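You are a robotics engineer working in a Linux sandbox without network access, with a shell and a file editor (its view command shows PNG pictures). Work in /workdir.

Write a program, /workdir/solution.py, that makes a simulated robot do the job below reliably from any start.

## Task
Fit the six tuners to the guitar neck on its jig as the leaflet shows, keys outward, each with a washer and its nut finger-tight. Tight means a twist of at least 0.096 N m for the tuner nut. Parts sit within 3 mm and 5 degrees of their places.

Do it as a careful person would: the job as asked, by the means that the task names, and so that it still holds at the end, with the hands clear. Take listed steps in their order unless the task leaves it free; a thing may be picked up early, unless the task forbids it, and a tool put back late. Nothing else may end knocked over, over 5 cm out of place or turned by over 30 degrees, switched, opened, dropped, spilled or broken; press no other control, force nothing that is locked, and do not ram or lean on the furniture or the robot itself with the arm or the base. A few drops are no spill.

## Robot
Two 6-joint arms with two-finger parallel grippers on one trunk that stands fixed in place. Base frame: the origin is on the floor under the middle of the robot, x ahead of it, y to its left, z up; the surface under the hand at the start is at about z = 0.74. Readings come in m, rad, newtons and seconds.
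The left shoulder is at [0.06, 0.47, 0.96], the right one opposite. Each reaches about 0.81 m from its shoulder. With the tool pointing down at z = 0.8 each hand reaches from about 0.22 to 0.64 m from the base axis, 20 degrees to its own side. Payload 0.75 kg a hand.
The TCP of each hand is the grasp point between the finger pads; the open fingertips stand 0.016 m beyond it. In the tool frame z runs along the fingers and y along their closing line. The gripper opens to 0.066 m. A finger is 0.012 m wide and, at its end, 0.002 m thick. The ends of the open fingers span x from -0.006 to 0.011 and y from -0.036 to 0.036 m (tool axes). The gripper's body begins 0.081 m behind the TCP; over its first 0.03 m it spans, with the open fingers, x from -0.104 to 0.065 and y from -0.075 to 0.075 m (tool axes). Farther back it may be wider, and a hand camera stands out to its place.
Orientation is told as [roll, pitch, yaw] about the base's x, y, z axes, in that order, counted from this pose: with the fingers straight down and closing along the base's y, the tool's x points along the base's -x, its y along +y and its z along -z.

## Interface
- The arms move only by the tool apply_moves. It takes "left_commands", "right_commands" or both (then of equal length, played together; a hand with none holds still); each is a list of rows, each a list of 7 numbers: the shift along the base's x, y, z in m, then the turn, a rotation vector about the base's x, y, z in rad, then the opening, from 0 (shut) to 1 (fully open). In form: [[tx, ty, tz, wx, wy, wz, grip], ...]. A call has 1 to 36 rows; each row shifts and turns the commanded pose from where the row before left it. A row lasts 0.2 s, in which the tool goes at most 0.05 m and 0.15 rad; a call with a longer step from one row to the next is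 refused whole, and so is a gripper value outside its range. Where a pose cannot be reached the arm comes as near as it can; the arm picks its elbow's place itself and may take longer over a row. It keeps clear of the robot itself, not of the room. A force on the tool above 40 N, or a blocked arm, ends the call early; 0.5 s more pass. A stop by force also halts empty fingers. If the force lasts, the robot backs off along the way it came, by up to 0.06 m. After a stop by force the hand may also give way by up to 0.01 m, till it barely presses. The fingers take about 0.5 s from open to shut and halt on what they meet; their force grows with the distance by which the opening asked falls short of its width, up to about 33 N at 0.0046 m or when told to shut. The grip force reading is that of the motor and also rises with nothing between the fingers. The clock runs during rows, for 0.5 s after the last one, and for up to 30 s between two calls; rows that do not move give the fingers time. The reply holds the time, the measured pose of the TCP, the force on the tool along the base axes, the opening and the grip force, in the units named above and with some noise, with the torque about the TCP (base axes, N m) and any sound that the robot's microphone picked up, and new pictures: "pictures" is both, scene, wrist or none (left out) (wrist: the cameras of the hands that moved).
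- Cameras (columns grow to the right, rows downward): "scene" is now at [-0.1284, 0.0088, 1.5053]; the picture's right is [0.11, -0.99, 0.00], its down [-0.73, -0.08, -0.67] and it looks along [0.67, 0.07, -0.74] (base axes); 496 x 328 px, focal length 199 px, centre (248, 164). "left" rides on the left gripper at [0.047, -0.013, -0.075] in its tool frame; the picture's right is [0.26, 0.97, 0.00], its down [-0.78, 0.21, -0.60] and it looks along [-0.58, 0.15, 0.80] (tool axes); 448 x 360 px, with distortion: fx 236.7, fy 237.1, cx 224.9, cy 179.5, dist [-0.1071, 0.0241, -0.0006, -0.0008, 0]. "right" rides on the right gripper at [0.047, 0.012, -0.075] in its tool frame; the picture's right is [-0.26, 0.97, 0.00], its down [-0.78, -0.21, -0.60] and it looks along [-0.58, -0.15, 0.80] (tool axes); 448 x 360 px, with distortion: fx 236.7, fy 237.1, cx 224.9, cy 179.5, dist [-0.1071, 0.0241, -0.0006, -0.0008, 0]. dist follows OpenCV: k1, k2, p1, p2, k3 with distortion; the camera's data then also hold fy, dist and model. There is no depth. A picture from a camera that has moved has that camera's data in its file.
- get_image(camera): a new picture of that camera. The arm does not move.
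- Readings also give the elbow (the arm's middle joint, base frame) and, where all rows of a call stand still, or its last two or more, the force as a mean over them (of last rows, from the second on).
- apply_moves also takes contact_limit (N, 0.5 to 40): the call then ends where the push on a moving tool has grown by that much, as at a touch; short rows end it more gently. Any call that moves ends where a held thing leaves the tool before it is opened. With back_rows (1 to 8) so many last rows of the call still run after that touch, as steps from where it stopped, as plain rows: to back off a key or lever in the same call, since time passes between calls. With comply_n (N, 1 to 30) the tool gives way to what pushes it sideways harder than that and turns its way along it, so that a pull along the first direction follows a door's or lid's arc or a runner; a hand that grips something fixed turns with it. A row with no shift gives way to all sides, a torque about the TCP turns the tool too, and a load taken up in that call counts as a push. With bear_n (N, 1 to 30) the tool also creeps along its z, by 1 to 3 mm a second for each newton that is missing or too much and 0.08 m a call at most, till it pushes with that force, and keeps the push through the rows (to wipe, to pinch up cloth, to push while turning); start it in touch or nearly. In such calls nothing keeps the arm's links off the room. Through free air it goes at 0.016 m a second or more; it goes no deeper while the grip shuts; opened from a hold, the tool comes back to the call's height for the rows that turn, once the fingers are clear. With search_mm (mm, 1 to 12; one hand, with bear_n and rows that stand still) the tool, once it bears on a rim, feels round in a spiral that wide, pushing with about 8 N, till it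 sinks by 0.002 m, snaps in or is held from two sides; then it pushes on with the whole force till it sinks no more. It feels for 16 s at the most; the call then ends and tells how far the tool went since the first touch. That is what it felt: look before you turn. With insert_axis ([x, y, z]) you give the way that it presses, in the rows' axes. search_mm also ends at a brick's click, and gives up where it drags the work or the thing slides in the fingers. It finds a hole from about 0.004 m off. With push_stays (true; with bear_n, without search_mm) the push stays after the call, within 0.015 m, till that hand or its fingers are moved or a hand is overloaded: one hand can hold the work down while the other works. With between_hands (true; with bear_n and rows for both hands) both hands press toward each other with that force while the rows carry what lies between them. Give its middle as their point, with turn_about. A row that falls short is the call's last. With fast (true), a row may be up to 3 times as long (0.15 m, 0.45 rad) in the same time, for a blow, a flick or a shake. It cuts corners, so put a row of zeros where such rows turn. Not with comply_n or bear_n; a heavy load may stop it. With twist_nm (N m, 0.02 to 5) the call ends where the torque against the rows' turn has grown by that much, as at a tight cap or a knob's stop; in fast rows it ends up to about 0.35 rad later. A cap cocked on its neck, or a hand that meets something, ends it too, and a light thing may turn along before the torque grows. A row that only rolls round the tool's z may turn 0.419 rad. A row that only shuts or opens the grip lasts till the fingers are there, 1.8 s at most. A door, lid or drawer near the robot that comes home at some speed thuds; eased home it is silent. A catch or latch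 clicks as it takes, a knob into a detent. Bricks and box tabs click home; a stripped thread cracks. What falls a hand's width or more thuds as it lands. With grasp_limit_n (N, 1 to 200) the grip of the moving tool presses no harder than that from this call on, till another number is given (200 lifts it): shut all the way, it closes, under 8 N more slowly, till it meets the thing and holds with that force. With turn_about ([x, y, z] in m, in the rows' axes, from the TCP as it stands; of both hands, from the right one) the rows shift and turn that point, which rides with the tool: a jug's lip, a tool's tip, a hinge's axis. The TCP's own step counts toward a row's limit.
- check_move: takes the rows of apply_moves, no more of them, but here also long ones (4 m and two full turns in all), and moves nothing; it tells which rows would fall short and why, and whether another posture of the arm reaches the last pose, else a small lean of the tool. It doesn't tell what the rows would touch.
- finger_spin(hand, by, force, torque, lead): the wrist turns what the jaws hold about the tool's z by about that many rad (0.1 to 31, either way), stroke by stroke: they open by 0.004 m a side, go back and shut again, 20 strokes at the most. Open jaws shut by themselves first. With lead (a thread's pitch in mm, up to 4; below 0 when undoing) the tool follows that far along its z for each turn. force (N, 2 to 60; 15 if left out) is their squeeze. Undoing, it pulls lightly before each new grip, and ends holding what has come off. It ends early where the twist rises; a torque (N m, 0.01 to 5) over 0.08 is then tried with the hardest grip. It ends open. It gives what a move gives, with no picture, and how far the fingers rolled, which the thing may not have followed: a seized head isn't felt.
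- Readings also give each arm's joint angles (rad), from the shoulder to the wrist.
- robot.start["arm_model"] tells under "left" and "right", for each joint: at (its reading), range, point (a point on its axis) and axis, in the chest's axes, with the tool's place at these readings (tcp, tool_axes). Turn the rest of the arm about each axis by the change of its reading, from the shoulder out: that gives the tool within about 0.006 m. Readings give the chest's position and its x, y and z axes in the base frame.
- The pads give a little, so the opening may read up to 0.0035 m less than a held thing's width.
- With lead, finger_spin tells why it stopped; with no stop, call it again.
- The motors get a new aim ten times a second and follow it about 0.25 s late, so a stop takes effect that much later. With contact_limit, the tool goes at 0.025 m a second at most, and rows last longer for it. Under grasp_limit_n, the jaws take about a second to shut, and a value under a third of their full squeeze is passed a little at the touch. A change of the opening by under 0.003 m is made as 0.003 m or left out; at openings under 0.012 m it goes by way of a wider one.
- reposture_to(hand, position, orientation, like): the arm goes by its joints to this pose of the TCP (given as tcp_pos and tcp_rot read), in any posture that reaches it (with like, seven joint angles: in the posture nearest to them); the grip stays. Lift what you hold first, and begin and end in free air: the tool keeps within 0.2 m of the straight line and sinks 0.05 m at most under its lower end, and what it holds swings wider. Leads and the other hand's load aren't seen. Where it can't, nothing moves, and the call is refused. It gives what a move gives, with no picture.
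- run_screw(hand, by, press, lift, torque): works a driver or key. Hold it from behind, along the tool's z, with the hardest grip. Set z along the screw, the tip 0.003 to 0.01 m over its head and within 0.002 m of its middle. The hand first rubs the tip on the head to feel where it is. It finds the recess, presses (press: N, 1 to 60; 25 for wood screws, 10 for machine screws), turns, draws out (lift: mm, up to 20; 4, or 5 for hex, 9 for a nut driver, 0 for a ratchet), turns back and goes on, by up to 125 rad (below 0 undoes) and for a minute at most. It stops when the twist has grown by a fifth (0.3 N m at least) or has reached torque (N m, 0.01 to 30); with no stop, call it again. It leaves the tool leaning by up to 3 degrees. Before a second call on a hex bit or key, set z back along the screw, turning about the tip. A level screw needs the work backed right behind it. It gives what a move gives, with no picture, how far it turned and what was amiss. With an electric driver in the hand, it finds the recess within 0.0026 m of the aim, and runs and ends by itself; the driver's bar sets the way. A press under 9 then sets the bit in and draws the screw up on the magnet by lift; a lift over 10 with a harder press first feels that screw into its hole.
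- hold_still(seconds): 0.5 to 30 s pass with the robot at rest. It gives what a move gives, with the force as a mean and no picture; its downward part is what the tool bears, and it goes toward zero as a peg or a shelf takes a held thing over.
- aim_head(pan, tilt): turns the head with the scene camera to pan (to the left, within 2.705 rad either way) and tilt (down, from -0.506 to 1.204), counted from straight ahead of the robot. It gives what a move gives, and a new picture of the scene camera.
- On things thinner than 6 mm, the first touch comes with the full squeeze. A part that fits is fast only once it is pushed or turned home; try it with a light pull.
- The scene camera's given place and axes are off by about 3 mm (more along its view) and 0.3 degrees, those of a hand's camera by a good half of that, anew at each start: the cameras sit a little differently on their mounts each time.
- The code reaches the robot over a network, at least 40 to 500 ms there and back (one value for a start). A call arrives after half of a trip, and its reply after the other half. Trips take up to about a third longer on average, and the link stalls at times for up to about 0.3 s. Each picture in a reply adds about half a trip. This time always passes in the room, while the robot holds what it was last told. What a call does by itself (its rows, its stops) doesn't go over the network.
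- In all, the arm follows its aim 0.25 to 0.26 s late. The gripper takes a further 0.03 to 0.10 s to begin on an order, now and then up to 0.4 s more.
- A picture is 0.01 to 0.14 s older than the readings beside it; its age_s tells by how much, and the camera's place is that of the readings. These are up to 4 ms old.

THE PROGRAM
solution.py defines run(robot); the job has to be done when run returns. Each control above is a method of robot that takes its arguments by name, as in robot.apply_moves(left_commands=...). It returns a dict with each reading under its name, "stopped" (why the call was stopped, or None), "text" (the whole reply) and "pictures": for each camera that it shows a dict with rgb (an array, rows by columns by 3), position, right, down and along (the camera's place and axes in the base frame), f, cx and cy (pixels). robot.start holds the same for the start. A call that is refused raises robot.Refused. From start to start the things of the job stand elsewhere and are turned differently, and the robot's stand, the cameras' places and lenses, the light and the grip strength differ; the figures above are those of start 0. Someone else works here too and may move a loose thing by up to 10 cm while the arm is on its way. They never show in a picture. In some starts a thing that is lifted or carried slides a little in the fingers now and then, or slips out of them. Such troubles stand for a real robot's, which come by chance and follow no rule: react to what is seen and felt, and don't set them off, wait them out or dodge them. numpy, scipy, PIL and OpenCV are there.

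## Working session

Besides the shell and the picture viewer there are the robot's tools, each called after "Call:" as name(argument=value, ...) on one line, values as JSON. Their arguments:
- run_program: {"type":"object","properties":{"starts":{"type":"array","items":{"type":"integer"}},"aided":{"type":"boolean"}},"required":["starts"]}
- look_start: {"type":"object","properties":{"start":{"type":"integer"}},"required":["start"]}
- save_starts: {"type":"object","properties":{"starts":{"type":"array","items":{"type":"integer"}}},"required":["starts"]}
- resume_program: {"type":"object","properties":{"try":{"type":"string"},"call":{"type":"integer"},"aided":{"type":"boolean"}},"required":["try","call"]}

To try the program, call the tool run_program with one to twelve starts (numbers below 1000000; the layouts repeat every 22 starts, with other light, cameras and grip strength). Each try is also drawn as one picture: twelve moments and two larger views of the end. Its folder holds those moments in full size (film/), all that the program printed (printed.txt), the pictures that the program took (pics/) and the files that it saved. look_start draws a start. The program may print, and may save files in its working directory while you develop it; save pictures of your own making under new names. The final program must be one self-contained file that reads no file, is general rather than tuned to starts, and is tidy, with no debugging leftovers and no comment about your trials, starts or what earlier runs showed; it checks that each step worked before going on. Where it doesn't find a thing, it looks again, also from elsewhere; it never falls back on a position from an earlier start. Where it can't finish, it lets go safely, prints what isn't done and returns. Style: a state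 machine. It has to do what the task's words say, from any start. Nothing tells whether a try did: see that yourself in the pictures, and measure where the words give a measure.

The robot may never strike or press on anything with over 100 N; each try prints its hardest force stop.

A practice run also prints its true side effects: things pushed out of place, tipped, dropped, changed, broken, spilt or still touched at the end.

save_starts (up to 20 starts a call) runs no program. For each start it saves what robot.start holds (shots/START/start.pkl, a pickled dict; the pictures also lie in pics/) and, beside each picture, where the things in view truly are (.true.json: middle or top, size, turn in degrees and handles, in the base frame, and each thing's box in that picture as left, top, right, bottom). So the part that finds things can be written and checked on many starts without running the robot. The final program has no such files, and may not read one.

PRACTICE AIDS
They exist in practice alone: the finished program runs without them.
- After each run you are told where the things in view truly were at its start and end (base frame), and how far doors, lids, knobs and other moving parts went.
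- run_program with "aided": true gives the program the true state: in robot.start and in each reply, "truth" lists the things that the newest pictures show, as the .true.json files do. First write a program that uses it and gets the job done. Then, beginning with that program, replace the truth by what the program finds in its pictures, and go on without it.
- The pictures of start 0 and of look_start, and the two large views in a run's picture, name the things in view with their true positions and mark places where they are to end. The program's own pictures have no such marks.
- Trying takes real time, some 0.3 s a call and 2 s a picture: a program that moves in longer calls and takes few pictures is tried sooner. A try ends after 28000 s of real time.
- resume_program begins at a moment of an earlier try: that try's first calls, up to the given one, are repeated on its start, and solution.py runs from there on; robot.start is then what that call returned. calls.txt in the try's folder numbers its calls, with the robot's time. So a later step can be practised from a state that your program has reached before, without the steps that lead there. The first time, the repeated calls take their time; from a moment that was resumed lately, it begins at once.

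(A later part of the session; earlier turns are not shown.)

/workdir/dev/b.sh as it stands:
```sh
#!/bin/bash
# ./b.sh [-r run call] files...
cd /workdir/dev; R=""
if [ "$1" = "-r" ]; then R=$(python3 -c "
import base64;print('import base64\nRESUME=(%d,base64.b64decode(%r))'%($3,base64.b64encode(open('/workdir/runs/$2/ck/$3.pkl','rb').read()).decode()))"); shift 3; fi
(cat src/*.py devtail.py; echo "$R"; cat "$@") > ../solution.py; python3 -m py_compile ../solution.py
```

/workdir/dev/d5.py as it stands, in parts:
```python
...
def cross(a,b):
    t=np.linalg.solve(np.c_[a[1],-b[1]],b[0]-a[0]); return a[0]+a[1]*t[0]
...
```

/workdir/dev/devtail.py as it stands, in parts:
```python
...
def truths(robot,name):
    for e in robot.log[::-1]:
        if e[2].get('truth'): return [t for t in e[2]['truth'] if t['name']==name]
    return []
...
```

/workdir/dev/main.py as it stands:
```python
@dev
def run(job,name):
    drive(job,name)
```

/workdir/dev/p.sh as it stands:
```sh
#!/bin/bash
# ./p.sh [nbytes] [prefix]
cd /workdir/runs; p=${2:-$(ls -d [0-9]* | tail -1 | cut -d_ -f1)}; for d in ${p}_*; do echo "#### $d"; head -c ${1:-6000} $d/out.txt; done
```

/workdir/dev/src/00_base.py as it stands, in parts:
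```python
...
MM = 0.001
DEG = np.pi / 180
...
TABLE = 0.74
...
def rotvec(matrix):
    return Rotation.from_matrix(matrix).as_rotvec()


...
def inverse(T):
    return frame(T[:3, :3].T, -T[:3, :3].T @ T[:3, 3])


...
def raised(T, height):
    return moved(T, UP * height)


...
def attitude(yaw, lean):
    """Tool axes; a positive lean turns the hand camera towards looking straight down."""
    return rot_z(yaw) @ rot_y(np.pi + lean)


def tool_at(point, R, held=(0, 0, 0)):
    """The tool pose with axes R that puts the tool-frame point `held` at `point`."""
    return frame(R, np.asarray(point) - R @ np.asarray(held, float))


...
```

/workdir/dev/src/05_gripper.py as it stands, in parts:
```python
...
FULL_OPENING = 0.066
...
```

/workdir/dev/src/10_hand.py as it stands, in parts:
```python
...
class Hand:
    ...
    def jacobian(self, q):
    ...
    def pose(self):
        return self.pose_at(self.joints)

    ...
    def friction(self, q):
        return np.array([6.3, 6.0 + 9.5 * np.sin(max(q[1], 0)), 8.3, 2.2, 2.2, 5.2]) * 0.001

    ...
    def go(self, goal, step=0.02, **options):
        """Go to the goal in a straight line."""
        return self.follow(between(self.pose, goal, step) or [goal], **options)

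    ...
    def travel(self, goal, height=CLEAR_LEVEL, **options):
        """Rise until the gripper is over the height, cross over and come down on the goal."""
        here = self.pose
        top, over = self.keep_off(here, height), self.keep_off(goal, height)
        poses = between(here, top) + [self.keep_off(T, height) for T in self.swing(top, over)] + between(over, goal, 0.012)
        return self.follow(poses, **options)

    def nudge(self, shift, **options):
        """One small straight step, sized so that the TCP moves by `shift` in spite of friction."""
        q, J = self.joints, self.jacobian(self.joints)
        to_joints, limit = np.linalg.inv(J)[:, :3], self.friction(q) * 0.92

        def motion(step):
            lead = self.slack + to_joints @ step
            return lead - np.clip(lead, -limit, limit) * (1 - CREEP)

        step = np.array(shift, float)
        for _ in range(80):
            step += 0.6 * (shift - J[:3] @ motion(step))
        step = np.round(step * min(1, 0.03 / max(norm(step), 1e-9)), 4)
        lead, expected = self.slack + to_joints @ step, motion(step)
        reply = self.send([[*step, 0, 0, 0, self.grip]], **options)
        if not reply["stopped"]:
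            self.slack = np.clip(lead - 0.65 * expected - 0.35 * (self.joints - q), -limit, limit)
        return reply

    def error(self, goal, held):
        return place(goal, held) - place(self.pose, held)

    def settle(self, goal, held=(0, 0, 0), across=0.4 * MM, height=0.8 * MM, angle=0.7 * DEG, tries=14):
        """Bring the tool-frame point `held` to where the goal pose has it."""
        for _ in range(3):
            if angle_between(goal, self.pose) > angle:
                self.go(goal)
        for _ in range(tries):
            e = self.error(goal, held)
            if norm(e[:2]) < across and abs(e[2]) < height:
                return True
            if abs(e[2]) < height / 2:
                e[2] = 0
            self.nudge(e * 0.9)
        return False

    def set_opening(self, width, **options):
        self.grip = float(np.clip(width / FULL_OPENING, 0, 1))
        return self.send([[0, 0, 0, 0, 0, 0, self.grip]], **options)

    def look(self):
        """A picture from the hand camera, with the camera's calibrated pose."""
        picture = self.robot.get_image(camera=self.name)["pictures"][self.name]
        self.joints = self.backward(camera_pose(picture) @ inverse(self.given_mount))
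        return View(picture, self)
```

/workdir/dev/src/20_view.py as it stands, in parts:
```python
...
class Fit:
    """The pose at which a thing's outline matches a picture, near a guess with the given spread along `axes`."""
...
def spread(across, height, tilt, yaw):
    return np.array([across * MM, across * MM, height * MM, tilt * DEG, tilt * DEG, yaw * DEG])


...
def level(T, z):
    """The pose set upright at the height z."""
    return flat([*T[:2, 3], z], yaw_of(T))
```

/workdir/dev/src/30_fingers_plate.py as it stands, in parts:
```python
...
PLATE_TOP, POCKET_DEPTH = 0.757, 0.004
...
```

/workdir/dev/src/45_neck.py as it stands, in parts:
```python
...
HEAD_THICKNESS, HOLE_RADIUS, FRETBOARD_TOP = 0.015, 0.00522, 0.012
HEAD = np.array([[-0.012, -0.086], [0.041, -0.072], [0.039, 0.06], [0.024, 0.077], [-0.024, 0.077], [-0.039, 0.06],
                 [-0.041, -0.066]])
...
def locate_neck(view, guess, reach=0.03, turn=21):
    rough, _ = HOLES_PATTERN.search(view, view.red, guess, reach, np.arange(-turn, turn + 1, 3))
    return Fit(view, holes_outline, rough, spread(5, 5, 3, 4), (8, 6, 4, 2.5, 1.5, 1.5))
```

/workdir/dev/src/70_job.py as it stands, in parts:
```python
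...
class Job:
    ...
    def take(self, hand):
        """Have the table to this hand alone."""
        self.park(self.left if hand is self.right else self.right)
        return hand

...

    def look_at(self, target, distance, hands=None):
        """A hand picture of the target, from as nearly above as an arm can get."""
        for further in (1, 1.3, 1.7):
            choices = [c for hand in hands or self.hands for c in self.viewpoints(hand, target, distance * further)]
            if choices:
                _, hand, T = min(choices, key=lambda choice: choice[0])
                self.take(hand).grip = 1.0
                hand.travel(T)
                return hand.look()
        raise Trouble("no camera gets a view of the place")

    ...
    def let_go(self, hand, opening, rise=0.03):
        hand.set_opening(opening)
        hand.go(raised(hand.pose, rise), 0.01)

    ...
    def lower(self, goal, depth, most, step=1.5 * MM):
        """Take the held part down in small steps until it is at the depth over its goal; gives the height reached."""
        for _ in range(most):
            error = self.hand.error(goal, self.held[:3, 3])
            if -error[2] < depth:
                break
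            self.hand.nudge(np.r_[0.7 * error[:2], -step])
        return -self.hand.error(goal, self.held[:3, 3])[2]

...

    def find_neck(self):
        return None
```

```bash
cd /workdir/dev; python3 - <<'EOF'
s=open('src/10_hand.py').read()
s=s.replace('''    def nudge(self, shift, **options):
        """One small straight step, sized so that the TCP moves by `shift` in spite of friction."""
        q, J = self.joints, self.jacobian(self.joints)
        to_joints, limit = np.linalg.inv(J)[:, :3], self.friction(q) * 0.92
''','''    def nudge(self, shift, held=(0, 0, 0), **options):
        """One small straight step, sized so that the tool-frame point `held` moves by `shift` in spite of friction."""
        q, J = self.joints, self.jacobian(self.joints)
        to_joints, limit = np.linalg.inv(J)[:, :3], self.friction(q) * 0.92
        to_point = J[:3] + np.cross(J[3:].T, self.pose[:3, :3] @ held).T
''').replace("shift - J[:3] @ motion(step)","shift - to_point @ motion(step)").replace("self.nudge(e * 0.9)","self.nudge(e * 0.9, held)")
open('src/10_hand.py','w').write(s)
j=open('src/70_job.py').read()
j=j.replace("self.hand.nudge(np.r_[0.7 * error[:2], -step])","self.hand.nudge(np.r_[0.7 * error[:2], -step], self.held[:3, 3])")
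j=j.replace('''    def look_at(self, target, distance, hands=None):''','''    def look_at(self, target, distance, hands=None, alone=True):''').replace('''                self.take(hand).grip = 1.0
''','''                if alone:
                    self.take(hand)
                hand.grip = 1.0
''')
a=j.index("    def find_neck(self):")
j=j[:a]+'''    def find_neck(self):
        room = self.room
        fit = locate_neck(self.look_at(room.neck[:3, 3], 0.2, [self.right]), room.neck)
        print("neck", fit.share, fit.pose[:3, 3] * 1e3, rotvec(fit.pose[:3, :3]) / DEG)
        room.neck = level(fit.pose, TABLE + HEAD_THICKNESS)
        return self.pick_neck

    def sight_neck(self, guess, reach=0.02):
        fit = locate_neck(self.right.look(), guess, reach, 6)
        print("  neck", round(fit.share, 2), fit.pose[:3, 3] * 1e3, rotvec(fit.pose[:3, :3]) / DEG, "vs guess", (fit.pose[:3, 3] - guess[:3, 3]) * 1e3,
              "op %.1f" % (self.left.opening * 1e3))
        return fit.pose

    def pick_neck(self):
        room, hand = self.room, self.left
        self.hand = hand
        self.grip = tool_at([0, NECK_BALANCE, 0.009], attitude(-np.pi / 2, 0))
        hand.grip = 0.06 / FULL_OPENING
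        hand.travel(raised(room.neck @ self.grip, 0.04))
        room.neck = level(self.sight_neck(room.neck), TABLE + HEAD_THICKNESS)
        hand.settle(raised(room.neck @ self.grip, 0.025), across=1.5 * MM, height=3 * MM)
        hand.go(room.neck @ self.grip, 0.008)
        hand.settle(room.neck @ self.grip, across=1.0 * MM, height=1.0 * MM, angle=1.5 * DEG)
        hand.set_opening(0)
        neck = self.sight_neck(room.neck)
        self.held = inverse(hand.pose) @ neck
        return self.lift_neck

    def lift_neck(self):
        room, hand = self.room, self.left
        for k in range(4):
            hand.go(raised(hand.pose, 0.008), 0.004)
            print("tool", hand.pose[:3, 3] * 1e3, rotvec(hand.pose[:3, :3] @ (room.neck @ self.grip)[:3, :3].T) / DEG, hand.reply["left_ft_force"], hand.reply["left_moment"])
            self.sight_neck(hand.pose @ self.held)
        self.robot.hold_still(seconds=10)
        self.held = inverse(hand.pose) @ self.sight_neck(hand.pose @ self.held)
        return self.carry_neck

    def carry_neck(self):
        room, hand = self.room, self.left
        seated = raised(room.plate, NECK_SEAT)
        view = self.look_at(raised(seated, 0.015)[:3, 3], 0.17, [self.right], alone=False)
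        plate = Fit(view, plate_outline, room.plate, spread(1, 1, 0.2, 0.2), (4, 3, 2, 1.5))
        print("plate", plate.share, (plate.pose[:3, 3] - room.plate[:3, 3]) * 1e3, rotvec(plate.pose[:3, :3]) / DEG)
        self.goal = raised(plate.pose, NECK_SEAT)
        over = raised(self.goal, 0.048) @ inverse(self.held)
        hand.go(raised(hand.pose, over[2, 3] - hand.pose[2, 3]), 0.01)
        hand.go(over, 0.015)
        self.held = inverse(hand.pose) @ self.sight_neck(hand.pose @ self.held)
        return self.lower_neck

    def lower_neck(self):
        room, hand = self.room, self.left
        for _ in range(10):
            twist = rotvec((hand.pose @ self.held)[:3, :3] @ self.goal[:3, :3].T)
            if abs(twist[2]) < 0.2 * DEG and abs(twist[0]) < 0.5 * DEG and abs(twist[1]) < 1.2 * DEG:
                break
            hand.go(raised(self.goal, 0.04) @ inverse(self.held))
            self.held = inverse(hand.pose) @ self.sight_neck(hand.pose @ self.held)
        for height in (34, 29, 24, 21, 18, 15, 12, 9, 6, 3, 0, -3):
            goal = raised(self.goal, height * MM) @ inverse(self.held)
            ok = hand.settle(goal, self.held[:3, 3], across=0.4 * MM, height=1.0 * MM, angle=np.pi, tries=10 if height > 20 else 2)
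            print(height, ok, hand.reply["left_ft_force"])
            self.held = inverse(hand.pose) @ self.sight_neck(hand.pose @ self.held)
        hand.go(raised(hand.pose, -0.006), 0.003)
        self.sight_neck(self.goal)
        self.let_go(hand, 0.062, 0.05)
        room.neck = self.sight_neck(self.goal)
        print(truths(self.robot, "guitar neck"), [(t['tilt'], t['foot_top_z']) for t in truths(self.robot, 'tuner')])
        return self.choose_washer

    def choose_washer(self):
        return None


'''
open('src/70_job.py','w').write(j)
s=open('src/45_neck.py').read().replace("HEAD = np","NECK_BALANCE, NECK_SEAT = 0.243, 0.012 + HEAD_THICKNESS - POCKET_DEPTH\nHEAD = np",1); open('src/45_neck.py','w').write(s)
EOF
cat > q.sh <<'EOF'
#!/bin/bash
/workdir/dev/p.sh ${1:-9000} $2 | sed -E 's/([0-9]\.[0-9]{3})[0-9]+/\1/g; s/  +/ /g; s/\[ /[/g'
EOF
chmod +x q.sh; ./b.sh -r 023_start7 299 main.py
```

```text
(no output)
```

Call:
resume_program(try="023_start7", call=299, aided=true)

```text
start 7: the program ran to its end; ended at 497 s after 91 calls; force stops 0; side effects: none; picture: runs/024_start7/film.png
truly, at the start (base frame, m): guitar neck middle [0.248, 0.327, 0.754], turned -87.0 degrees; tuner middle [0.549, -0.098, 0.762], turned -51.0 degrees; fibre washer middle [0.427, -0.203, 0.761], turned -97.0 degrees; tuner middle [0.401, -0.385, 0.762], turned 83.0 degrees; fibre washer middle [0.461, -0.207, 0.761], turned -97.0 degrees; tuner middle [0.337, -0.317, 0.762], turned -59.0 degrees; fibre washer middle [0.495, -0.211, 0.761], turned -97.0 degrees; tuner middle [0.335, -0.176, 0.762], turned 41.0 degrees; fibre washer middle [0.423, -0.237, 0.761], turned -97.0 degrees; tuner middle [0.64, -0.169, 0.762], turned 9.0 degrees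; fibre washer middle [0.457, -0.241, 0.761], turned -97.0 degrees; tuner middle [0.282, -0.406, 0.762], turned -30.0 degrees; tuner nut middle [0.419, -0.271, 0.763], turned -97.0 degrees; tuner nut middle [0.453, -0.275, 0.763], turned -97.0 degrees; tuner nut middle [0.487, -0.278, 0.763], turned -97.0 degrees; tuner nut middle [0.415, -0.304, 0.763], turned -97.0 degrees
truly, at the end (base frame, m): guitar neck middle [0.394, 0.197, 0.778], turned -90.0 degrees; tuner middle [0.354, -0.034, 0.774], turned -90.0 degrees; fibre washer middle [0.427, -0.203, 0.761], turned -97.0 degrees; tuner middle [0.433, -0.034, 0.774], turned 90.0 degrees; fibre washer middle [0.461, -0.207, 0.761], turned -97.0 degrees; tuner middle [0.433, 0.004, 0.774], turned 90.0 degrees; tuner middle [0.354, 0.004, 0.774], turned -90.0 degrees; fibre washer middle [0.423, -0.237, 0.761], turned -97.0 degrees; tuner middle [0.354, -0.072, 0.774], turned -90.0 degrees; fibre washer middle [0.457, -0.241, 0.761], turned -97.0 degrees; tuner middle [0.432, -0.072, 0.774], turned 90.0 degrees; fibre washer middle [0.491, -0.245, 0.761], turned -97.0 degrees; tuner nut middle [0.419, -0.271, 0.763], turned -97.0 degrees; tuner nut middle [0.415, -0.304, 0.763], turned -97.0 degrees; peg board middle [0.455, -0.258, 0.752], turned -97.0 degrees; tuner leaflet middle [0.7, 0.165, 0.873], turned -85.0 degrees
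```

```bash
/workdir/dev/q.sh
```

```text
#### 024_start7
== find_neck [299]
neck 1.0 [261.62 90.84 755.32] [-0.06 -0.13 2.62]
== pick_neck [301]
 neck 1.0 [261.55 90.86 755.23] [-0.03 -0.26 2.54] vs guess [-0.06 0.02 0.23] op 60.1
 [306] ["left hand out of reach, approached as far as the arm can: row 4 (row 4: the arm would meet the robot's body; short by 0.005 m and 0.0 rad)"]
 neck 1.0 [260.36 90.59 755.27] [0.05 -0.12 2.63] vs guess [-1.2 -0.27 0.27] op 45.9
== lift_neck [309]
tool [252.2 330.93 772.73] [-0.1 0.38 0.3 ] [3.3, -4.1, -11.8] [-0.02, -0.03, 0.09]
 neck 1.0 [262.99 88.67 766.09] [-0.53 -0.65 2.99] vs guess [0.26 -0.24 0.77] op 45.9
tool [251.8 332.57 779.99] [0.27 0.37 0.1 ] [3.3, -1.4, -11.8] [-0.08, -0.04, -0.08]
 neck 1.0 [261.47 90.46 771.61] [-0.25 -0.8 2.75] vs guess [0.02 -0.11 0.57] op 45.9
tool [249.98 333.05 788.21] [0.39 0.73 0.22] [-0.2, -1.0, -11.7] [-0.04, -0.07, 0.04]
 neck 1.0 [260.28 91.03 779.44] [0.15 -0.16 2.85] vs guess [0.16 -0.06 0.77] op 45.9
tool [248.72 333.63 795.21] [0.54 1. 0.24] [-1.7, 1.2, -11.6] [-0.03, -0.09, -0.08]
 neck 1.0 [259.49 91.7 785.87] [0.19 0.24 2.9 ] vs guess [0.59 0. 0.87] op 45.9
 neck 0.98 [262.18 90.52 788.03] [0.05 -0.18 3.04] vs guess [3.28 -1.18 3.03] op 45.9
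== carry_neck [319]
plate 0.582 [0.11 -0.1 0.24] [-0.04 0.01 -0.39]
 neck 0.98 [391.17 -39.06 823.72] [-0.05 0.67 -0.38] vs guess [-1.02 2.06 -3.52] op 45.9
== lower_neck [324]
34 True [8.1, -7.6, -9.1]
 neck 0.96 [393.07 -40.57 813.14] [0.37 0.99 -0.88] vs guess [-0.89 0.01 -0.17] op 45.9
29 False [5.3, -5.3, -5.6]
 neck 0.96 [394.59 -40.56 809.05] [0.31 0.45 -0.88] vs guess [0.36 0.12 -0.1 ] op 45.9
24 True [-5.6, 5.8, -5.5]
 neck 0.96 [393.82 -40.59 804.66] [0.64 0.86 -0.78] vs guess [-0.43 -0.08 0.18] op 45.9
21 False [4.5, -6.5, -6.1]
 neck 0.96 [394.13 -40.5 801.71] [0.08 0.57 -0.68] vs guess [0.12 0.59 0.9 ] op 45.9
18 False [-5.8, 5.8, -4.6]
 neck 0.93 [392.28 -39.59 801.53] [-0.92 0.75 -0.59] vs guess [-0.44 -1. 5.4 ] op 45.9
15 False [1.9, -4.7, 4.3]
 neck 0.99 [396.33 -41.53 802.35] [-2.49 0.22 -0.46] vs guess [0.43 0.72 4.55] op 45.9
12 False [-0.1, 0.2, 11.5]
 neck 0.98 [395.34 -41.24 801.44] [-2.45 -0.24 -0.55] vs guess [-1.23 0.81 3.08] op 44.0
9 False [-7.6, 8.0, -1.9]
 neck 0.42 [392.68 -39.88 779.82] [-2.08 1.5 -0.13] vs guess [-0.46 -0.48 -5.55] op 44.0
6 False [-2.7, -0.6, -9.8]
 neck 0.48 [393.27 -39.47 779.51] [-0.99 2.5 -0.29] vs guess [0.06 0.77 -3.23] op 44.0
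3 False [-0.7, 2.5, -11.1]
 neck 0.5 [393.2 -40.57 780.76] [1.85 2.33 -0.98] vs guess [-0.28 -0.78 -0.56] op 44.0
0 False [4.8, -6.6, -6.3]
 neck 0.51 [395.43 -40.48 780.98] [0.99 1.92 -0.87] vs guess [1.77 0.08 0.87] op 44.0
-3 False [2.7, -2.1, 0.3]
 neck 0.36 [395.13 -39.44 779.86] [-0.31 0.55 -0.68] vs guess [-0.55 0.48 1.89] op 44.0
 neck 0.47 [395.65 -39.63 780.34] [0.9 -0.87 -0.5 ] vs guess [1.46 0.81 0.1 ] op 44.0
 neck 0.47 [395.51 -39.61 779.9 ] [0.17 -0.45 -0.57] vs guess [1.32 0.83 -0.34] op 62.0
[{'name': 'guitar neck', 'centre': [0.394, 0.197, 0.778], 'size': [0.633, 0.082, 0.028], 'yaw': -90.0, 'tilt': 0, 'foot_top_z': [0.764, 0.791]}] [(0, [0.752, 0.795]), (0, [0.752, 0.795]), (0, [0.752, 0.795]), (0, [0.752, 0.795]), (0, [0.752, 0.795]), (0, [0.752, 0.795])]
== choose_washer [390]
```

```bash
cd /workdir/dev; ls; wc -l src/*.py devtail.py main.py; cat b.sh q.sh; cat devtail.py; cat main.py
```

```text
a1.py
a10.py
a11.py
a12.py
a2.py
a3.py
a4.py
a5.py
a6.py
a7.py
a8.py
a9.py
arm0.py
b.sh
b1.py
c1.py
c10.py
c11.py
c12.py
c13.py
c14.py
c15.py
c16.py
c2.py
c3.py
c4.py
c5.py
c6.py
c7.py
c8.py
c9.py
d1.py
d10.py
d11.py
d12.py
d2.py
d3.py
d4.py
d5.py
d6.py
d7.py
d8.py
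d9.py
devtail.py
e1.py
e2.py
e3.py
e4.py
e5.py
e6.py
e7.py
e8.py
e9.py
f1.py
f2.py
f3.py
f4.py
f5.py
g1.py
geo.py
h1.py
kin.py
main.py
mont.py
p.sh
plot.py
poses.pkl
pre.py
pre2.py
q.sh
src
vis0.py
xlib.py
  155 src/00_base.py
   41 src/05_gripper.py
  198 src/10_hand.py
  176 src/20_view.py
  102 src/30_fingers_plate.py
  103 src/40_tuner.py
   22 src/45_neck.py
   30 src/50_board.py
   37 src/60_room.py
  391 src/70_job.py
   81 devtail.py
    3 main.py
 1339 total
#!/bin/bash
# ./b.sh [-r run call] files...
cd /workdir/dev; R=""
if [ "$1" = "-r" ]; then R=$(python3 -c "
import base64;print('import base64\nRESUME=(%d,base64.b64decode(%r))'%($3,base64.b64encode(open('/workdir/runs/$2/ck/$3.pkl','rb').read()).decode()))"); shift 3; fi
(cat src/*.py devtail.py; echo "$R"; cat "$@") > ../solution.py; python3 -m py_compile ../solution.py
#!/bin/bash
/workdir/dev/p.sh ${1:-9000} $2 | sed -E 's/([0-9]\.[0-9]{3})[0-9]+/\1/g; s/  +/ /g; s/\[ /[/g'


# ---- development only
import pickle, time, sys, os, traceback
np.set_printoptions(suppress=True, linewidth=200, precision=2, legacy='1.25')
class Logged:
    def __init__(s, robot, base=0):
        s.r = robot; s.start = robot.start; s.Refused = robot.Refused; s.log = [('start', {}, robot.start)]; s.last=robot.start; s.base=base
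    @property
    def n(s): return s.base+len(s.log)-1
    def __getattr__(s, n):
        if n.startswith('__'): raise AttributeError(n)
        def f(**k):
            o = getattr(s.r, n)(**k); s.log.append((n, k, o))
            if 'time' in o: s.last=o
            if o.get('stopped'): print('   [%d] %s stopped: %s' % (s.n, n, o['stopped'][:130]))
            extra=[l[:170] for l in o.get('text','').split('\n') if any(w in l for w in ('sound','heard','click','thud','crack','left the','out of reach'))]
            if extra: print('   [%d]' % s.n, extra)
            return o
        return f
    def save(s, n='log.pkl'): pickle.dump(s.log, open(n, 'wb'))
VIEWS=[]
_look=Hand.look
def look(self):
    v=_look(self); v.n=len(self.robot.log)-1
    VIEWS.append(dict(n=v.n,hand=self.name,pose=v.pose,tool=v.tool,joints=v.joints,opening=v.opening,tag=TAG[0])); return v
Hand.look=look
TAG=[None]
class _P(pickle.Pickler):
    def persistent_id(s,o):
        if isinstance(o,Logged): return 'robot'
class _U(pickle.Unpickler):
    def persistent_load(s,i): return s.robot
    def find_class(s,m,n):
        return globals()[n] if n in globals() and isinstance(globals()[n],type) and globals()[n].__module__==Job.__module__ else super().find_class(m,n)
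def plain(o):
    if isinstance(o,Logged): return ('@robot',)
    if isinstance(o,Hand): return ('@hand',o.name)
    if type(o) in (list,tuple): return type(o)(plain(x) for x in o)
    if type(o) is dict: return {k:plain(x) for k,x in o.items()}
    if type(o).__module__==Job.__module__: return ('@obj',type(o).__name__,plain(vars(o)))
    return o
def unplain(o,job):
    if type(o) is tuple and o and isinstance(o[0],str):
        if o[0]=='@robot': return job.robot
        if o[0]=='@hand': return job.H[o[1]]
        if o[0]=='@obj': x=globals()[o[1]].__new__(globals()[o[1]]); vars(x).update(unplain(o[2],job)); return x
    if type(o) in (list,tuple): return type(o)(unplain(x,job) for x in o)
    if type(o) is dict: return {k:unplain(x,job) for k,x in o.items()}
    return o
def checkpoint(job,name):
    os.makedirs('ck',exist_ok=True)
    hands={h.name:plain({k:v for k,v in vars(h).items() if k!='reply'}) for h in job.hands}
    pickle.dump((name,hands,plain({k:v for k,v in vars(job).items() if k!='H'})),open('ck/%d.pkl'%job.robot.n,'wb'))
def restore(robot,blob):
    name,hands,state=pickle.loads(blob); job=Job.__new__(Job); job.robot=robot; job.H={h:Hand.__new__(Hand) for h in hands}
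    for h in hands: vars(job.H[h]).update(unplain(hands[h],job))
    vars(job).update(unplain(state,job)); return job,name
RESUME=None
STOP_AT=None
def truths(robot,name):
    for e in robot.log[::-1]:
        if e[2].get('truth'): return [t for t in e[2]['truth'] if t['name']==name]
    return []
def dev(f):
    def run(robot):
        robot=Logged(robot,RESUME[0] if RESUME else 0)
        out=sys.stdout; sys.stdout=open('out.txt','w',buffering=1)
        try:
            if RESUME: job,name=restore(robot,RESUME[1])
            else: job,name=Job(robot),'find_things'
            f(job,name)
        except Exception:
            traceback.print_exc(file=sys.stdout)
        finally: robot.save(); pickle.dump(VIEWS,open('views.pkl','wb'))
    return run
def drive(job,name,until=None):
    state=getattr(job,name)
    while state and state.__name__!=until:
        TAG[0]=state.__name__; checkpoint(job,state.__name__); print('== %s [%d]'%(state.__name__,job.robot.n)); state=state()
    if state: checkpoint(job,state.__name__); print('== %s [%d] (held)'%(state.__name__,job.robot.n))
@dev
def run(job,name):
    drive(job,name)
```

```bash
cd /workdir/dev; cat src/00_base.py src/05_gripper.py src/10_hand.py
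```

```text
"""Fit six tuners, washers and nuts to a guitar neck on its jig."""

import cv2
import numpy as np
from scipy.ndimage import map_coordinates
from scipy.optimize import least_squares
from scipy.spatial import ConvexHull
from scipy.spatial.transform import Rotation

MM = 0.001
DEG = np.pi / 180
UP = np.array([0.0, 0.0, 1.0])
TABLE = 0.74


class Trouble(Exception):
    """A step could not be carried out."""


# ---------------------------------------------------------------- geometry

def norm(v, axis=None):
    return np.linalg.norm(v, axis=axis)


def unit(v):
    return v / np.maximum(np.linalg.norm(v, axis=-1, keepdims=True), 1e-12)


def wrap(angle, period=2 * np.pi):
    return (angle + period / 2) % period - period / 2


def rot_z(a):
    c, s = np.cos(a), np.sin(a)
    return np.array([[c, -s, 0], [s, c, 0], [0, 0, 1.0]])


def rot_y(a):
    c, s = np.cos(a), np.sin(a)
    return np.array([[c, 0, s], [0, 1.0, 0], [-s, 0, c]])


def rot(vector):
    return cv2.Rodrigues(np.asarray(vector, float))[0]


def rotvec(matrix):
    return Rotation.from_matrix(matrix).as_rotvec()


def frame(R=np.eye(3), p=(0, 0, 0)):
    T = np.eye(4)
    T[:3, :3], T[:3, 3] = R, p
    return T


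def flat(p, yaw=0.0):
    return frame(rot_z(yaw), p)


def inverse(T):
    return frame(T[:3, :3].T, -T[:3, :3].T @ T[:3, 3])


def place(T, points):
    return np.asarray(points, float) @ T[:3, :3].T + T[:3, 3]


def moved(T, shift):
    T = T.copy()
    T[..., :3, 3] += shift
    return T


def raised(T, height):
    return moved(T, UP * height)


def turned(T, R, about):
    return frame(R @ T[:3, :3], about + R @ (T[:3, 3] - about))


def yaw_of(T):
    return np.arctan2(T[1, 0], T[0, 0])


def tilt_of(T):
    return np.arccos(np.clip(T[2, 2], -1, 1))


def angle_between(A, B):
    return norm(rotvec(A[:3, :3] @ B[:3, :3].T))


def between(start, goal, step=0.02):
    """Poses along the straight line from start to goal, the start left out."""
    shift, turn = goal[:3, 3] - start[:3, 3], rotvec(goal[:3, :3] @ start[:3, :3].T)
    count = int(max(norm(shift) / step, norm(turn) / 0.1) + 0.99)
    return [frame(rot(turn * k) @ start[:3, :3], start[:3, 3] + shift * k) for k in np.arange(1, count + 1) / max(count, 1)]


def attitude(yaw, lean):
    """Tool axes; a positive lean turns the hand camera towards looking straight down."""
    return rot_z(yaw) @ rot_y(np.pi + lean)


def tool_at(point, R, held=(0, 0, 0)):
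    """The tool pose with axes R that puts the tool-frame point `held` at `point`."""
    return frame(R, np.asarray(point) - R @ np.asarray(held, float))


def rectangle(x0, x1, y0, y1):
    return np.array([[x0, y0], [x1, y0], [x1, y1], [x0, y1]])


def circle(centre, radius, count):
    """Points, tangents and outward normals round a level circle."""
    angles = np.arange(count) * 2 * np.pi / count
    normals = np.c_[np.cos(angles), np.sin(angles), np.zeros(count)]
    return np.asarray(centre) + normals * radius, np.cross(UP, normals), normals


def polygon(corners, z, spacing, trim=0.12):
    """Points, tangents and outward normals along an anticlockwise polygon at the level z."""
    corners = np.c_[np.asarray(corners, float), np.full(len(corners), z)]
    points, tangents = [], []
    for a, b in zip(corners, np.roll(corners, -1, 0)):
        ks = np.linspace(trim, 1 - trim, max(int(norm(b - a) / spacing), 2))[:, None]
        points.append(a + (b - a) * ks)
        tangents.append(np.tile(unit(b - a), (len(ks), 1)))
    tangents = np.vstack(tangents)
    return np.vstack(points), tangents, np.cross(tangents, UP)


def joined(parts):
    return [np.vstack(column) for column in zip(*parts)]


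def prism(corners, z0, z1):
    return np.array([[x, y, z] for x, y in np.asarray(corners)[:, :2] for z in (z0, z1)])


def cylinder(radius, z0, z1):
    return prism(circle((0, 0, 0), radius, 12)[0], z0, z1)


def lattice(xs, ys, zs):
    return np.stack(np.meshgrid(xs, ys, zs, indexing="ij"), -1).reshape(-1, 3)


def steps(low, high, step):
    return np.linspace(low, high, int(np.ceil((high - low) / step)) + 1)


# ---------------------------------------------------------------- the gripper's shape (tool frame)

TIP_X, TIP_Z = (-0.002, 0.0074), 0.0152
FULL_OPENING = 0.066
HAND_BODY = [prism(rectangle(-0.035, 0.035, -0.080, 0.080), -0.2, -0.060),
             prism(rectangle(0.030, 0.070, -0.040, 0.040), -0.105, -0.068),
             prism(rectangle(-0.110, -0.030, -0.040, 0.040), -0.145, -0.092)]


def finger_hull(side, opening):
    half = opening / 2
    corners = []
    for back, low, high, thick in ((0, 0, 0, 0.003), (0.02, -0.0076, 0.0045, 0.0115), (0.045, -0.017, 0.013, 0.024),
                                   (0.066, -0.025, 0.021, 0.045)):
        corners += [[x, side * (half + y), TIP_Z - back]
                    for x in (TIP_X[0] + low, TIP_X[1] + high) for y in (0.109 * back, thick)]
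    return np.array(corners)


class Shape:
    """The gripper at one opening, as convex solids."""

    def __init__(self, opening):
        solids = [finger_hull(-1, opening), finger_hull(1, opening), *HAND_BODY]
        self.corners = np.vstack(solids)
        self.faces = [np.unique(ConvexHull(solid).equations.round(6), axis=0) for solid in solids]

    def lowest(self, T):
        return place(T, self.corners)[:, 2].min()

    def clearance(self, T, points):
        """The least gap to the table and to the given points; negative where they overlap."""
        local = place(inverse(T), points)
        local = local[(np.abs(local - [-0.02, 0, -0.09]) < [0.105, 0.095, 0.125]).all(1)]
        gaps = [(local @ faces[:, :3].T + faces[:, 3]).max(1).min(initial=0.015) for faces in self.faces]
        return min(self.lowest(T) - TABLE, *gaps)


OPEN_HAND = Shape(FULL_OPENING)


# ---------------------------------------------------------------- arms

UPPER_ARM, FOREARM, WRIST_TO_TCP = 0.30594, 0.300, 0.1997
CREEP = 0.07
STAND_FRONT, STAND_TOP = 0.167, 0.824
LEAFLET_SIZE, LEAFLET_SLOPE = (0.21, 0.265), 0.45
CLEAR_LEVEL = TABLE + 0.075


class Hand:
    """One arm: its kinematics, its calibration and moves that allow for joint friction.

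    `joints` are the angles as the motors read them; poses are true ones, with the calibration
    applied. `slack` is how far each joint's aim is ahead of the joint.
    """

    def __init__(self, robot, name):
        self.robot, self.name = robot, name
        start = robot.start
        self.shoulder = np.add(start["arm_model"][name]["point"][1], start["chest position"])
        self.offsets, self.shift = np.zeros(6), np.zeros(3)
        self.slack = np.zeros(6)
        self.grip = 1.0
        self.leaflet = None
        self.note(start)
        self.given_mount = inverse(self.forward(self.joints)) @ camera_pose(start["pictures"][name])
        self.mount = self.given_mount

    def forward(self, q):
        upper = rot_z(q[0]) @ rot_y(q[1])
        fore = upper @ rot_y(q[2])
        R = fore @ rot_z(q[3]) @ rot_y(q[4]) @ rot_z(q[5])
        return frame(R, self.shoulder + UPPER_ARM * upper[:, 2] + FOREARM * fore[:, 2] + WRIST_TO_TCP * R[:, 2])

    def backward(self, T):
        """The joint angles for a pose, or for each of a stack of poses."""
        x, y, z = np.moveaxis(T[..., :3, 3] - WRIST_TO_TCP * T[..., :3, 2] - self.shoulder, -1, 0)
        elbow = np.arccos(np.clip((x * x + y * y + z * z - UPPER_ARM ** 2 - FOREARM ** 2) / (2 * UPPER_ARM * FOREARM), -1, 1))
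        waist = np.arctan2(y, x)
        lift = np.arctan2(np.hypot(x, y), z) - np.arctan2(FOREARM * np.sin(elbow), UPPER_ARM + FOREARM * np.cos(elbow))
        fore = Rotation.from_euler("ZY", np.stack([waist, lift + elbow], -1).reshape(-1, 2)).inv().as_matrix()
        M = fore.reshape(T[..., :3, :3].shape) @ T[..., :3, :3]
        return np.stack([waist, lift, elbow, np.arctan2(M[..., 1, 2], M[..., 0, 2]), np.arccos(np.clip(M[..., 2, 2], -1, 1)),
                         np.arctan2(M[..., 2, 1], -M[..., 2, 0])], -1)

    def jacobian(self, q):
        upper = rot_z(q[0]) @ rot_y(q[1])
        fore = upper @ rot_y(q[2])
        T = self.forward(q)
        elbow = self.shoulder + UPPER_ARM * upper[:, 2]
        wrist = elbow + FOREARM * fore[:, 2]
        axes = np.array([UP, upper[:, 1], upper[:, 1], fore[:, 2], (fore @ rot_z(q[3]))[:, 1], T[:3, 2]])
        arms = T[:3, 3] - np.array([self.shoulder, self.shoulder, elbow, wrist, wrist, wrist])
        return np.vstack([np.cross(axes, arms).T, axes.T])

    def pose_at(self, q):
        return moved(self.forward(q + self.offsets), self.shift)

    def joints_for(self, T):
        return self.backward(moved(T, -self.shift)) - self.offsets

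    @property
    def pose(self):
        return self.pose_at(self.joints)

    def margin(self, T):
        """How far (roughly in rad) a pose, or each of a stack, lies inside the arm's range."""
        waist, lift, elbow, twist, bend, roll = np.moveaxis(self.joints_for(T), -1, 0)
        span = UPPER_ARM * np.sin(lift) + FOREARM * np.sin(lift + elbow)
        return np.min([elbow - 0.42, (1.4 - lift) * 2, (span - 0.2) * 8, 2.95 - np.abs(roll), 1.9 - np.abs(twist),
                       bend - 0.27, 2.05 - bend, 1.0 - waist * np.sign(self.shoulder[1])], axis=0)

    def friction(self, q):
        return np.array([6.3, 6.0 + 9.5 * np.sin(max(q[1], 0)), 8.3, 2.2, 2.2, 5.2]) * 0.001

    def aim_for(self, q, slack):
        """The commanded pose that holds the joints at q against gravity."""
        span = UPPER_ARM * np.sin(q[1]) + FOREARM * np.sin(q[1] + q[2])
        return self.forward(q + slack + [0, -0.045 * span, 0, 0, 0, 0])

    def note(self, reply):
        R = Rotation.from_euler("xyz", reply[self.name + "_tcp_rot"]).as_matrix() @ rot_y(np.pi)
        self.joints = self.backward(frame(R, reply[self.name + "_tcp_pos"]))
        self.opening = reply[self.name + "_opening"]
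        self.reply = reply
        return reply

    def send(self, rows, **options):
        rows = np.array(rows, float)
        rows[:, :6] = np.diff(np.round(np.cumsum(rows[:, :6], 0), 4), axis=0, prepend=0)
        for first in range(0, len(rows), 36):
            chunk = rows[first:first + 36].tolist()
            reply = self.note(self.robot.apply_moves(**{self.name + "_commands": chunk}, **options))
            if reply["stopped"]:
                self.slack = np.zeros(6)
                break
        return reply

    def rows_through(self, poses, pace=1.0):
        """Rows that take the tool through the poses, with each joint's friction taken up ahead."""
        q, rows = self.joints, []
        aim = self.aim_for(q, self.slack)
        for T in poses:
            target = self.joints_for(T)
            limit = self.friction(target) * 0.9
            self.slack = np.clip(self.slack + 6 * (target - q), -limit, limit)
            new = self.aim_for(target, self.slack)
            shift, turn = new[:3, 3] - aim[:3, 3], rotvec(new[:3, :3] @ aim[:3, :3].T)
            parts = int(max(norm(shift) / (0.045 * pace), norm(turn) / (0.145 * pace))) + 1
            rows += [[*shift / parts, *turn / parts, self.grip]] * parts
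            q, aim = target, new
        return rows

    def follow(self, poses, pace=1.0, **options):
        return self.send(self.rows_through(poses, pace), **options)

    def go(self, goal, step=0.02, **options):
        """Go to the goal in a straight line."""
        return self.follow(between(self.pose, goal, step) or [goal], **options)

    def swing(self, start, goal):
        """Poses from start to goal: the wrist goes straight and the hand's joints turn evenly."""
        a, b = self.joints_for(start), self.joints_for(goal)
        wrists = [T[:3, 3] - WRIST_TO_TCP * T[:3, 2] for T in (start, goal)]
        count = int(max(norm(goal[:3, 3] - start[:3, 3]) / 0.035, (norm((b - a)[3:]) + abs(b[0] - a[0])) / 0.125)) + 1
        poses = []
        for k in np.arange(1, count + 1) / count:
            T = self.pose_at(a + (b - a) * k)
            T[:3, 3] = wrists[0] + (wrists[1] - wrists[0]) * k + WRIST_TO_TCP * T[:3, 2]
            T[2, 3] = start[2, 3] + (goal[2, 3] - start[2, 3]) * k
            poses.append(T)
        return poses

    def keep_off(self, T, height):
        """The pose lifted over the height and over the robot's stand, and drawn back from the leaflet."""
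        T = raised(T, max(height - OPEN_HAND.lowest(T), 0))
        if self.leaflet is not None:
            x, y, z = place(inverse(self.leaflet) @ T, OPEN_HAND.corners).T
            depth = (x - LEAFLET_SLOPE * z + 0.02)[(np.abs(y) < LEAFLET_SIZE[0] + 0.03) & (z < LEAFLET_SIZE[1] + 0.03)]
            T = moved(T, -self.leaflet[:3, 0] * depth.max(initial=0))
        x, _, z = place(T, OPEN_HAND.corners).T
        return raised(T, (STAND_TOP + 0.02 - z[x < STAND_FRONT + 0.02]).max(initial=0))

    def travel(self, goal, height=CLEAR_LEVEL, **options):
        """Rise until the gripper is over the height, cross over and come down on the goal."""
        here = self.pose
        top, over = self.keep_off(here, height), self.keep_off(goal, height)
        poses = between(here, top) + [self.keep_off(T, height) for T in self.swing(top, over)] + between(over, goal, 0.012)
        return self.follow(poses, **options)

    def nudge(self, shift, held=(0, 0, 0), **options):
        """One small straight step, sized so that the tool-frame point `held` moves by `shift` in spite of friction."""
        q, J = self.joints, self.jacobian(self.joints)
        to_joints, limit = np.linalg.inv(J)[:, :3], self.friction(q) * 0.92
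        to_point = J[:3] + np.cross(J[3:].T, self.pose[:3, :3] @ held).T

        def motion(step):
            lead = self.slack + to_joints @ step
            return lead - np.clip(lead, -limit, limit) * (1 - CREEP)

        step = np.array(shift, float)
        for _ in range(80):
            step += 0.6 * (shift - to_point @ motion(step))
        step = np.round(step * min(1, 0.03 / max(norm(step), 1e-9)), 4)
        lead, expected = self.slack + to_joints @ step, motion(step)
        reply = self.send([[*step, 0, 0, 0, self.grip]], **options)
        if not reply["stopped"]:
            self.slack = np.clip(lead - 0.65 * expected - 0.35 * (self.joints - q), -limit, limit)
        return reply

    def error(self, goal, held):
        return place(goal, held) - place(self.pose, held)

    def settle(self, goal, held=(0, 0, 0), across=0.4 * MM, height=0.8 * MM, angle=0.7 * DEG, tries=14):
        """Bring the tool-frame point `held` to where the goal pose has it."""
        for _ in range(3):
            if angle_between(goal, self.pose) > angle:
                self.go(goal)
        for _ in range(tries):
            e = self.error(goal, held)
            if norm(e[:2]) < across and abs(e[2]) < height:
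                return True
            if abs(e[2]) < height / 2:
                e[2] = 0
            self.nudge(e * 0.9, held)
        return False

    def set_opening(self, width, **options):
        self.grip = float(np.clip(width / FULL_OPENING, 0, 1))
        return self.send([[0, 0, 0, 0, 0, 0, self.grip]], **options)

    def look(self):
        """A picture from the hand camera, with the camera's calibrated pose."""
        picture = self.robot.get_image(camera=self.name)["pictures"][self.name]
        self.joints = self.backward(camera_pose(picture) @ inverse(self.given_mount))
        return View(picture, self)
```

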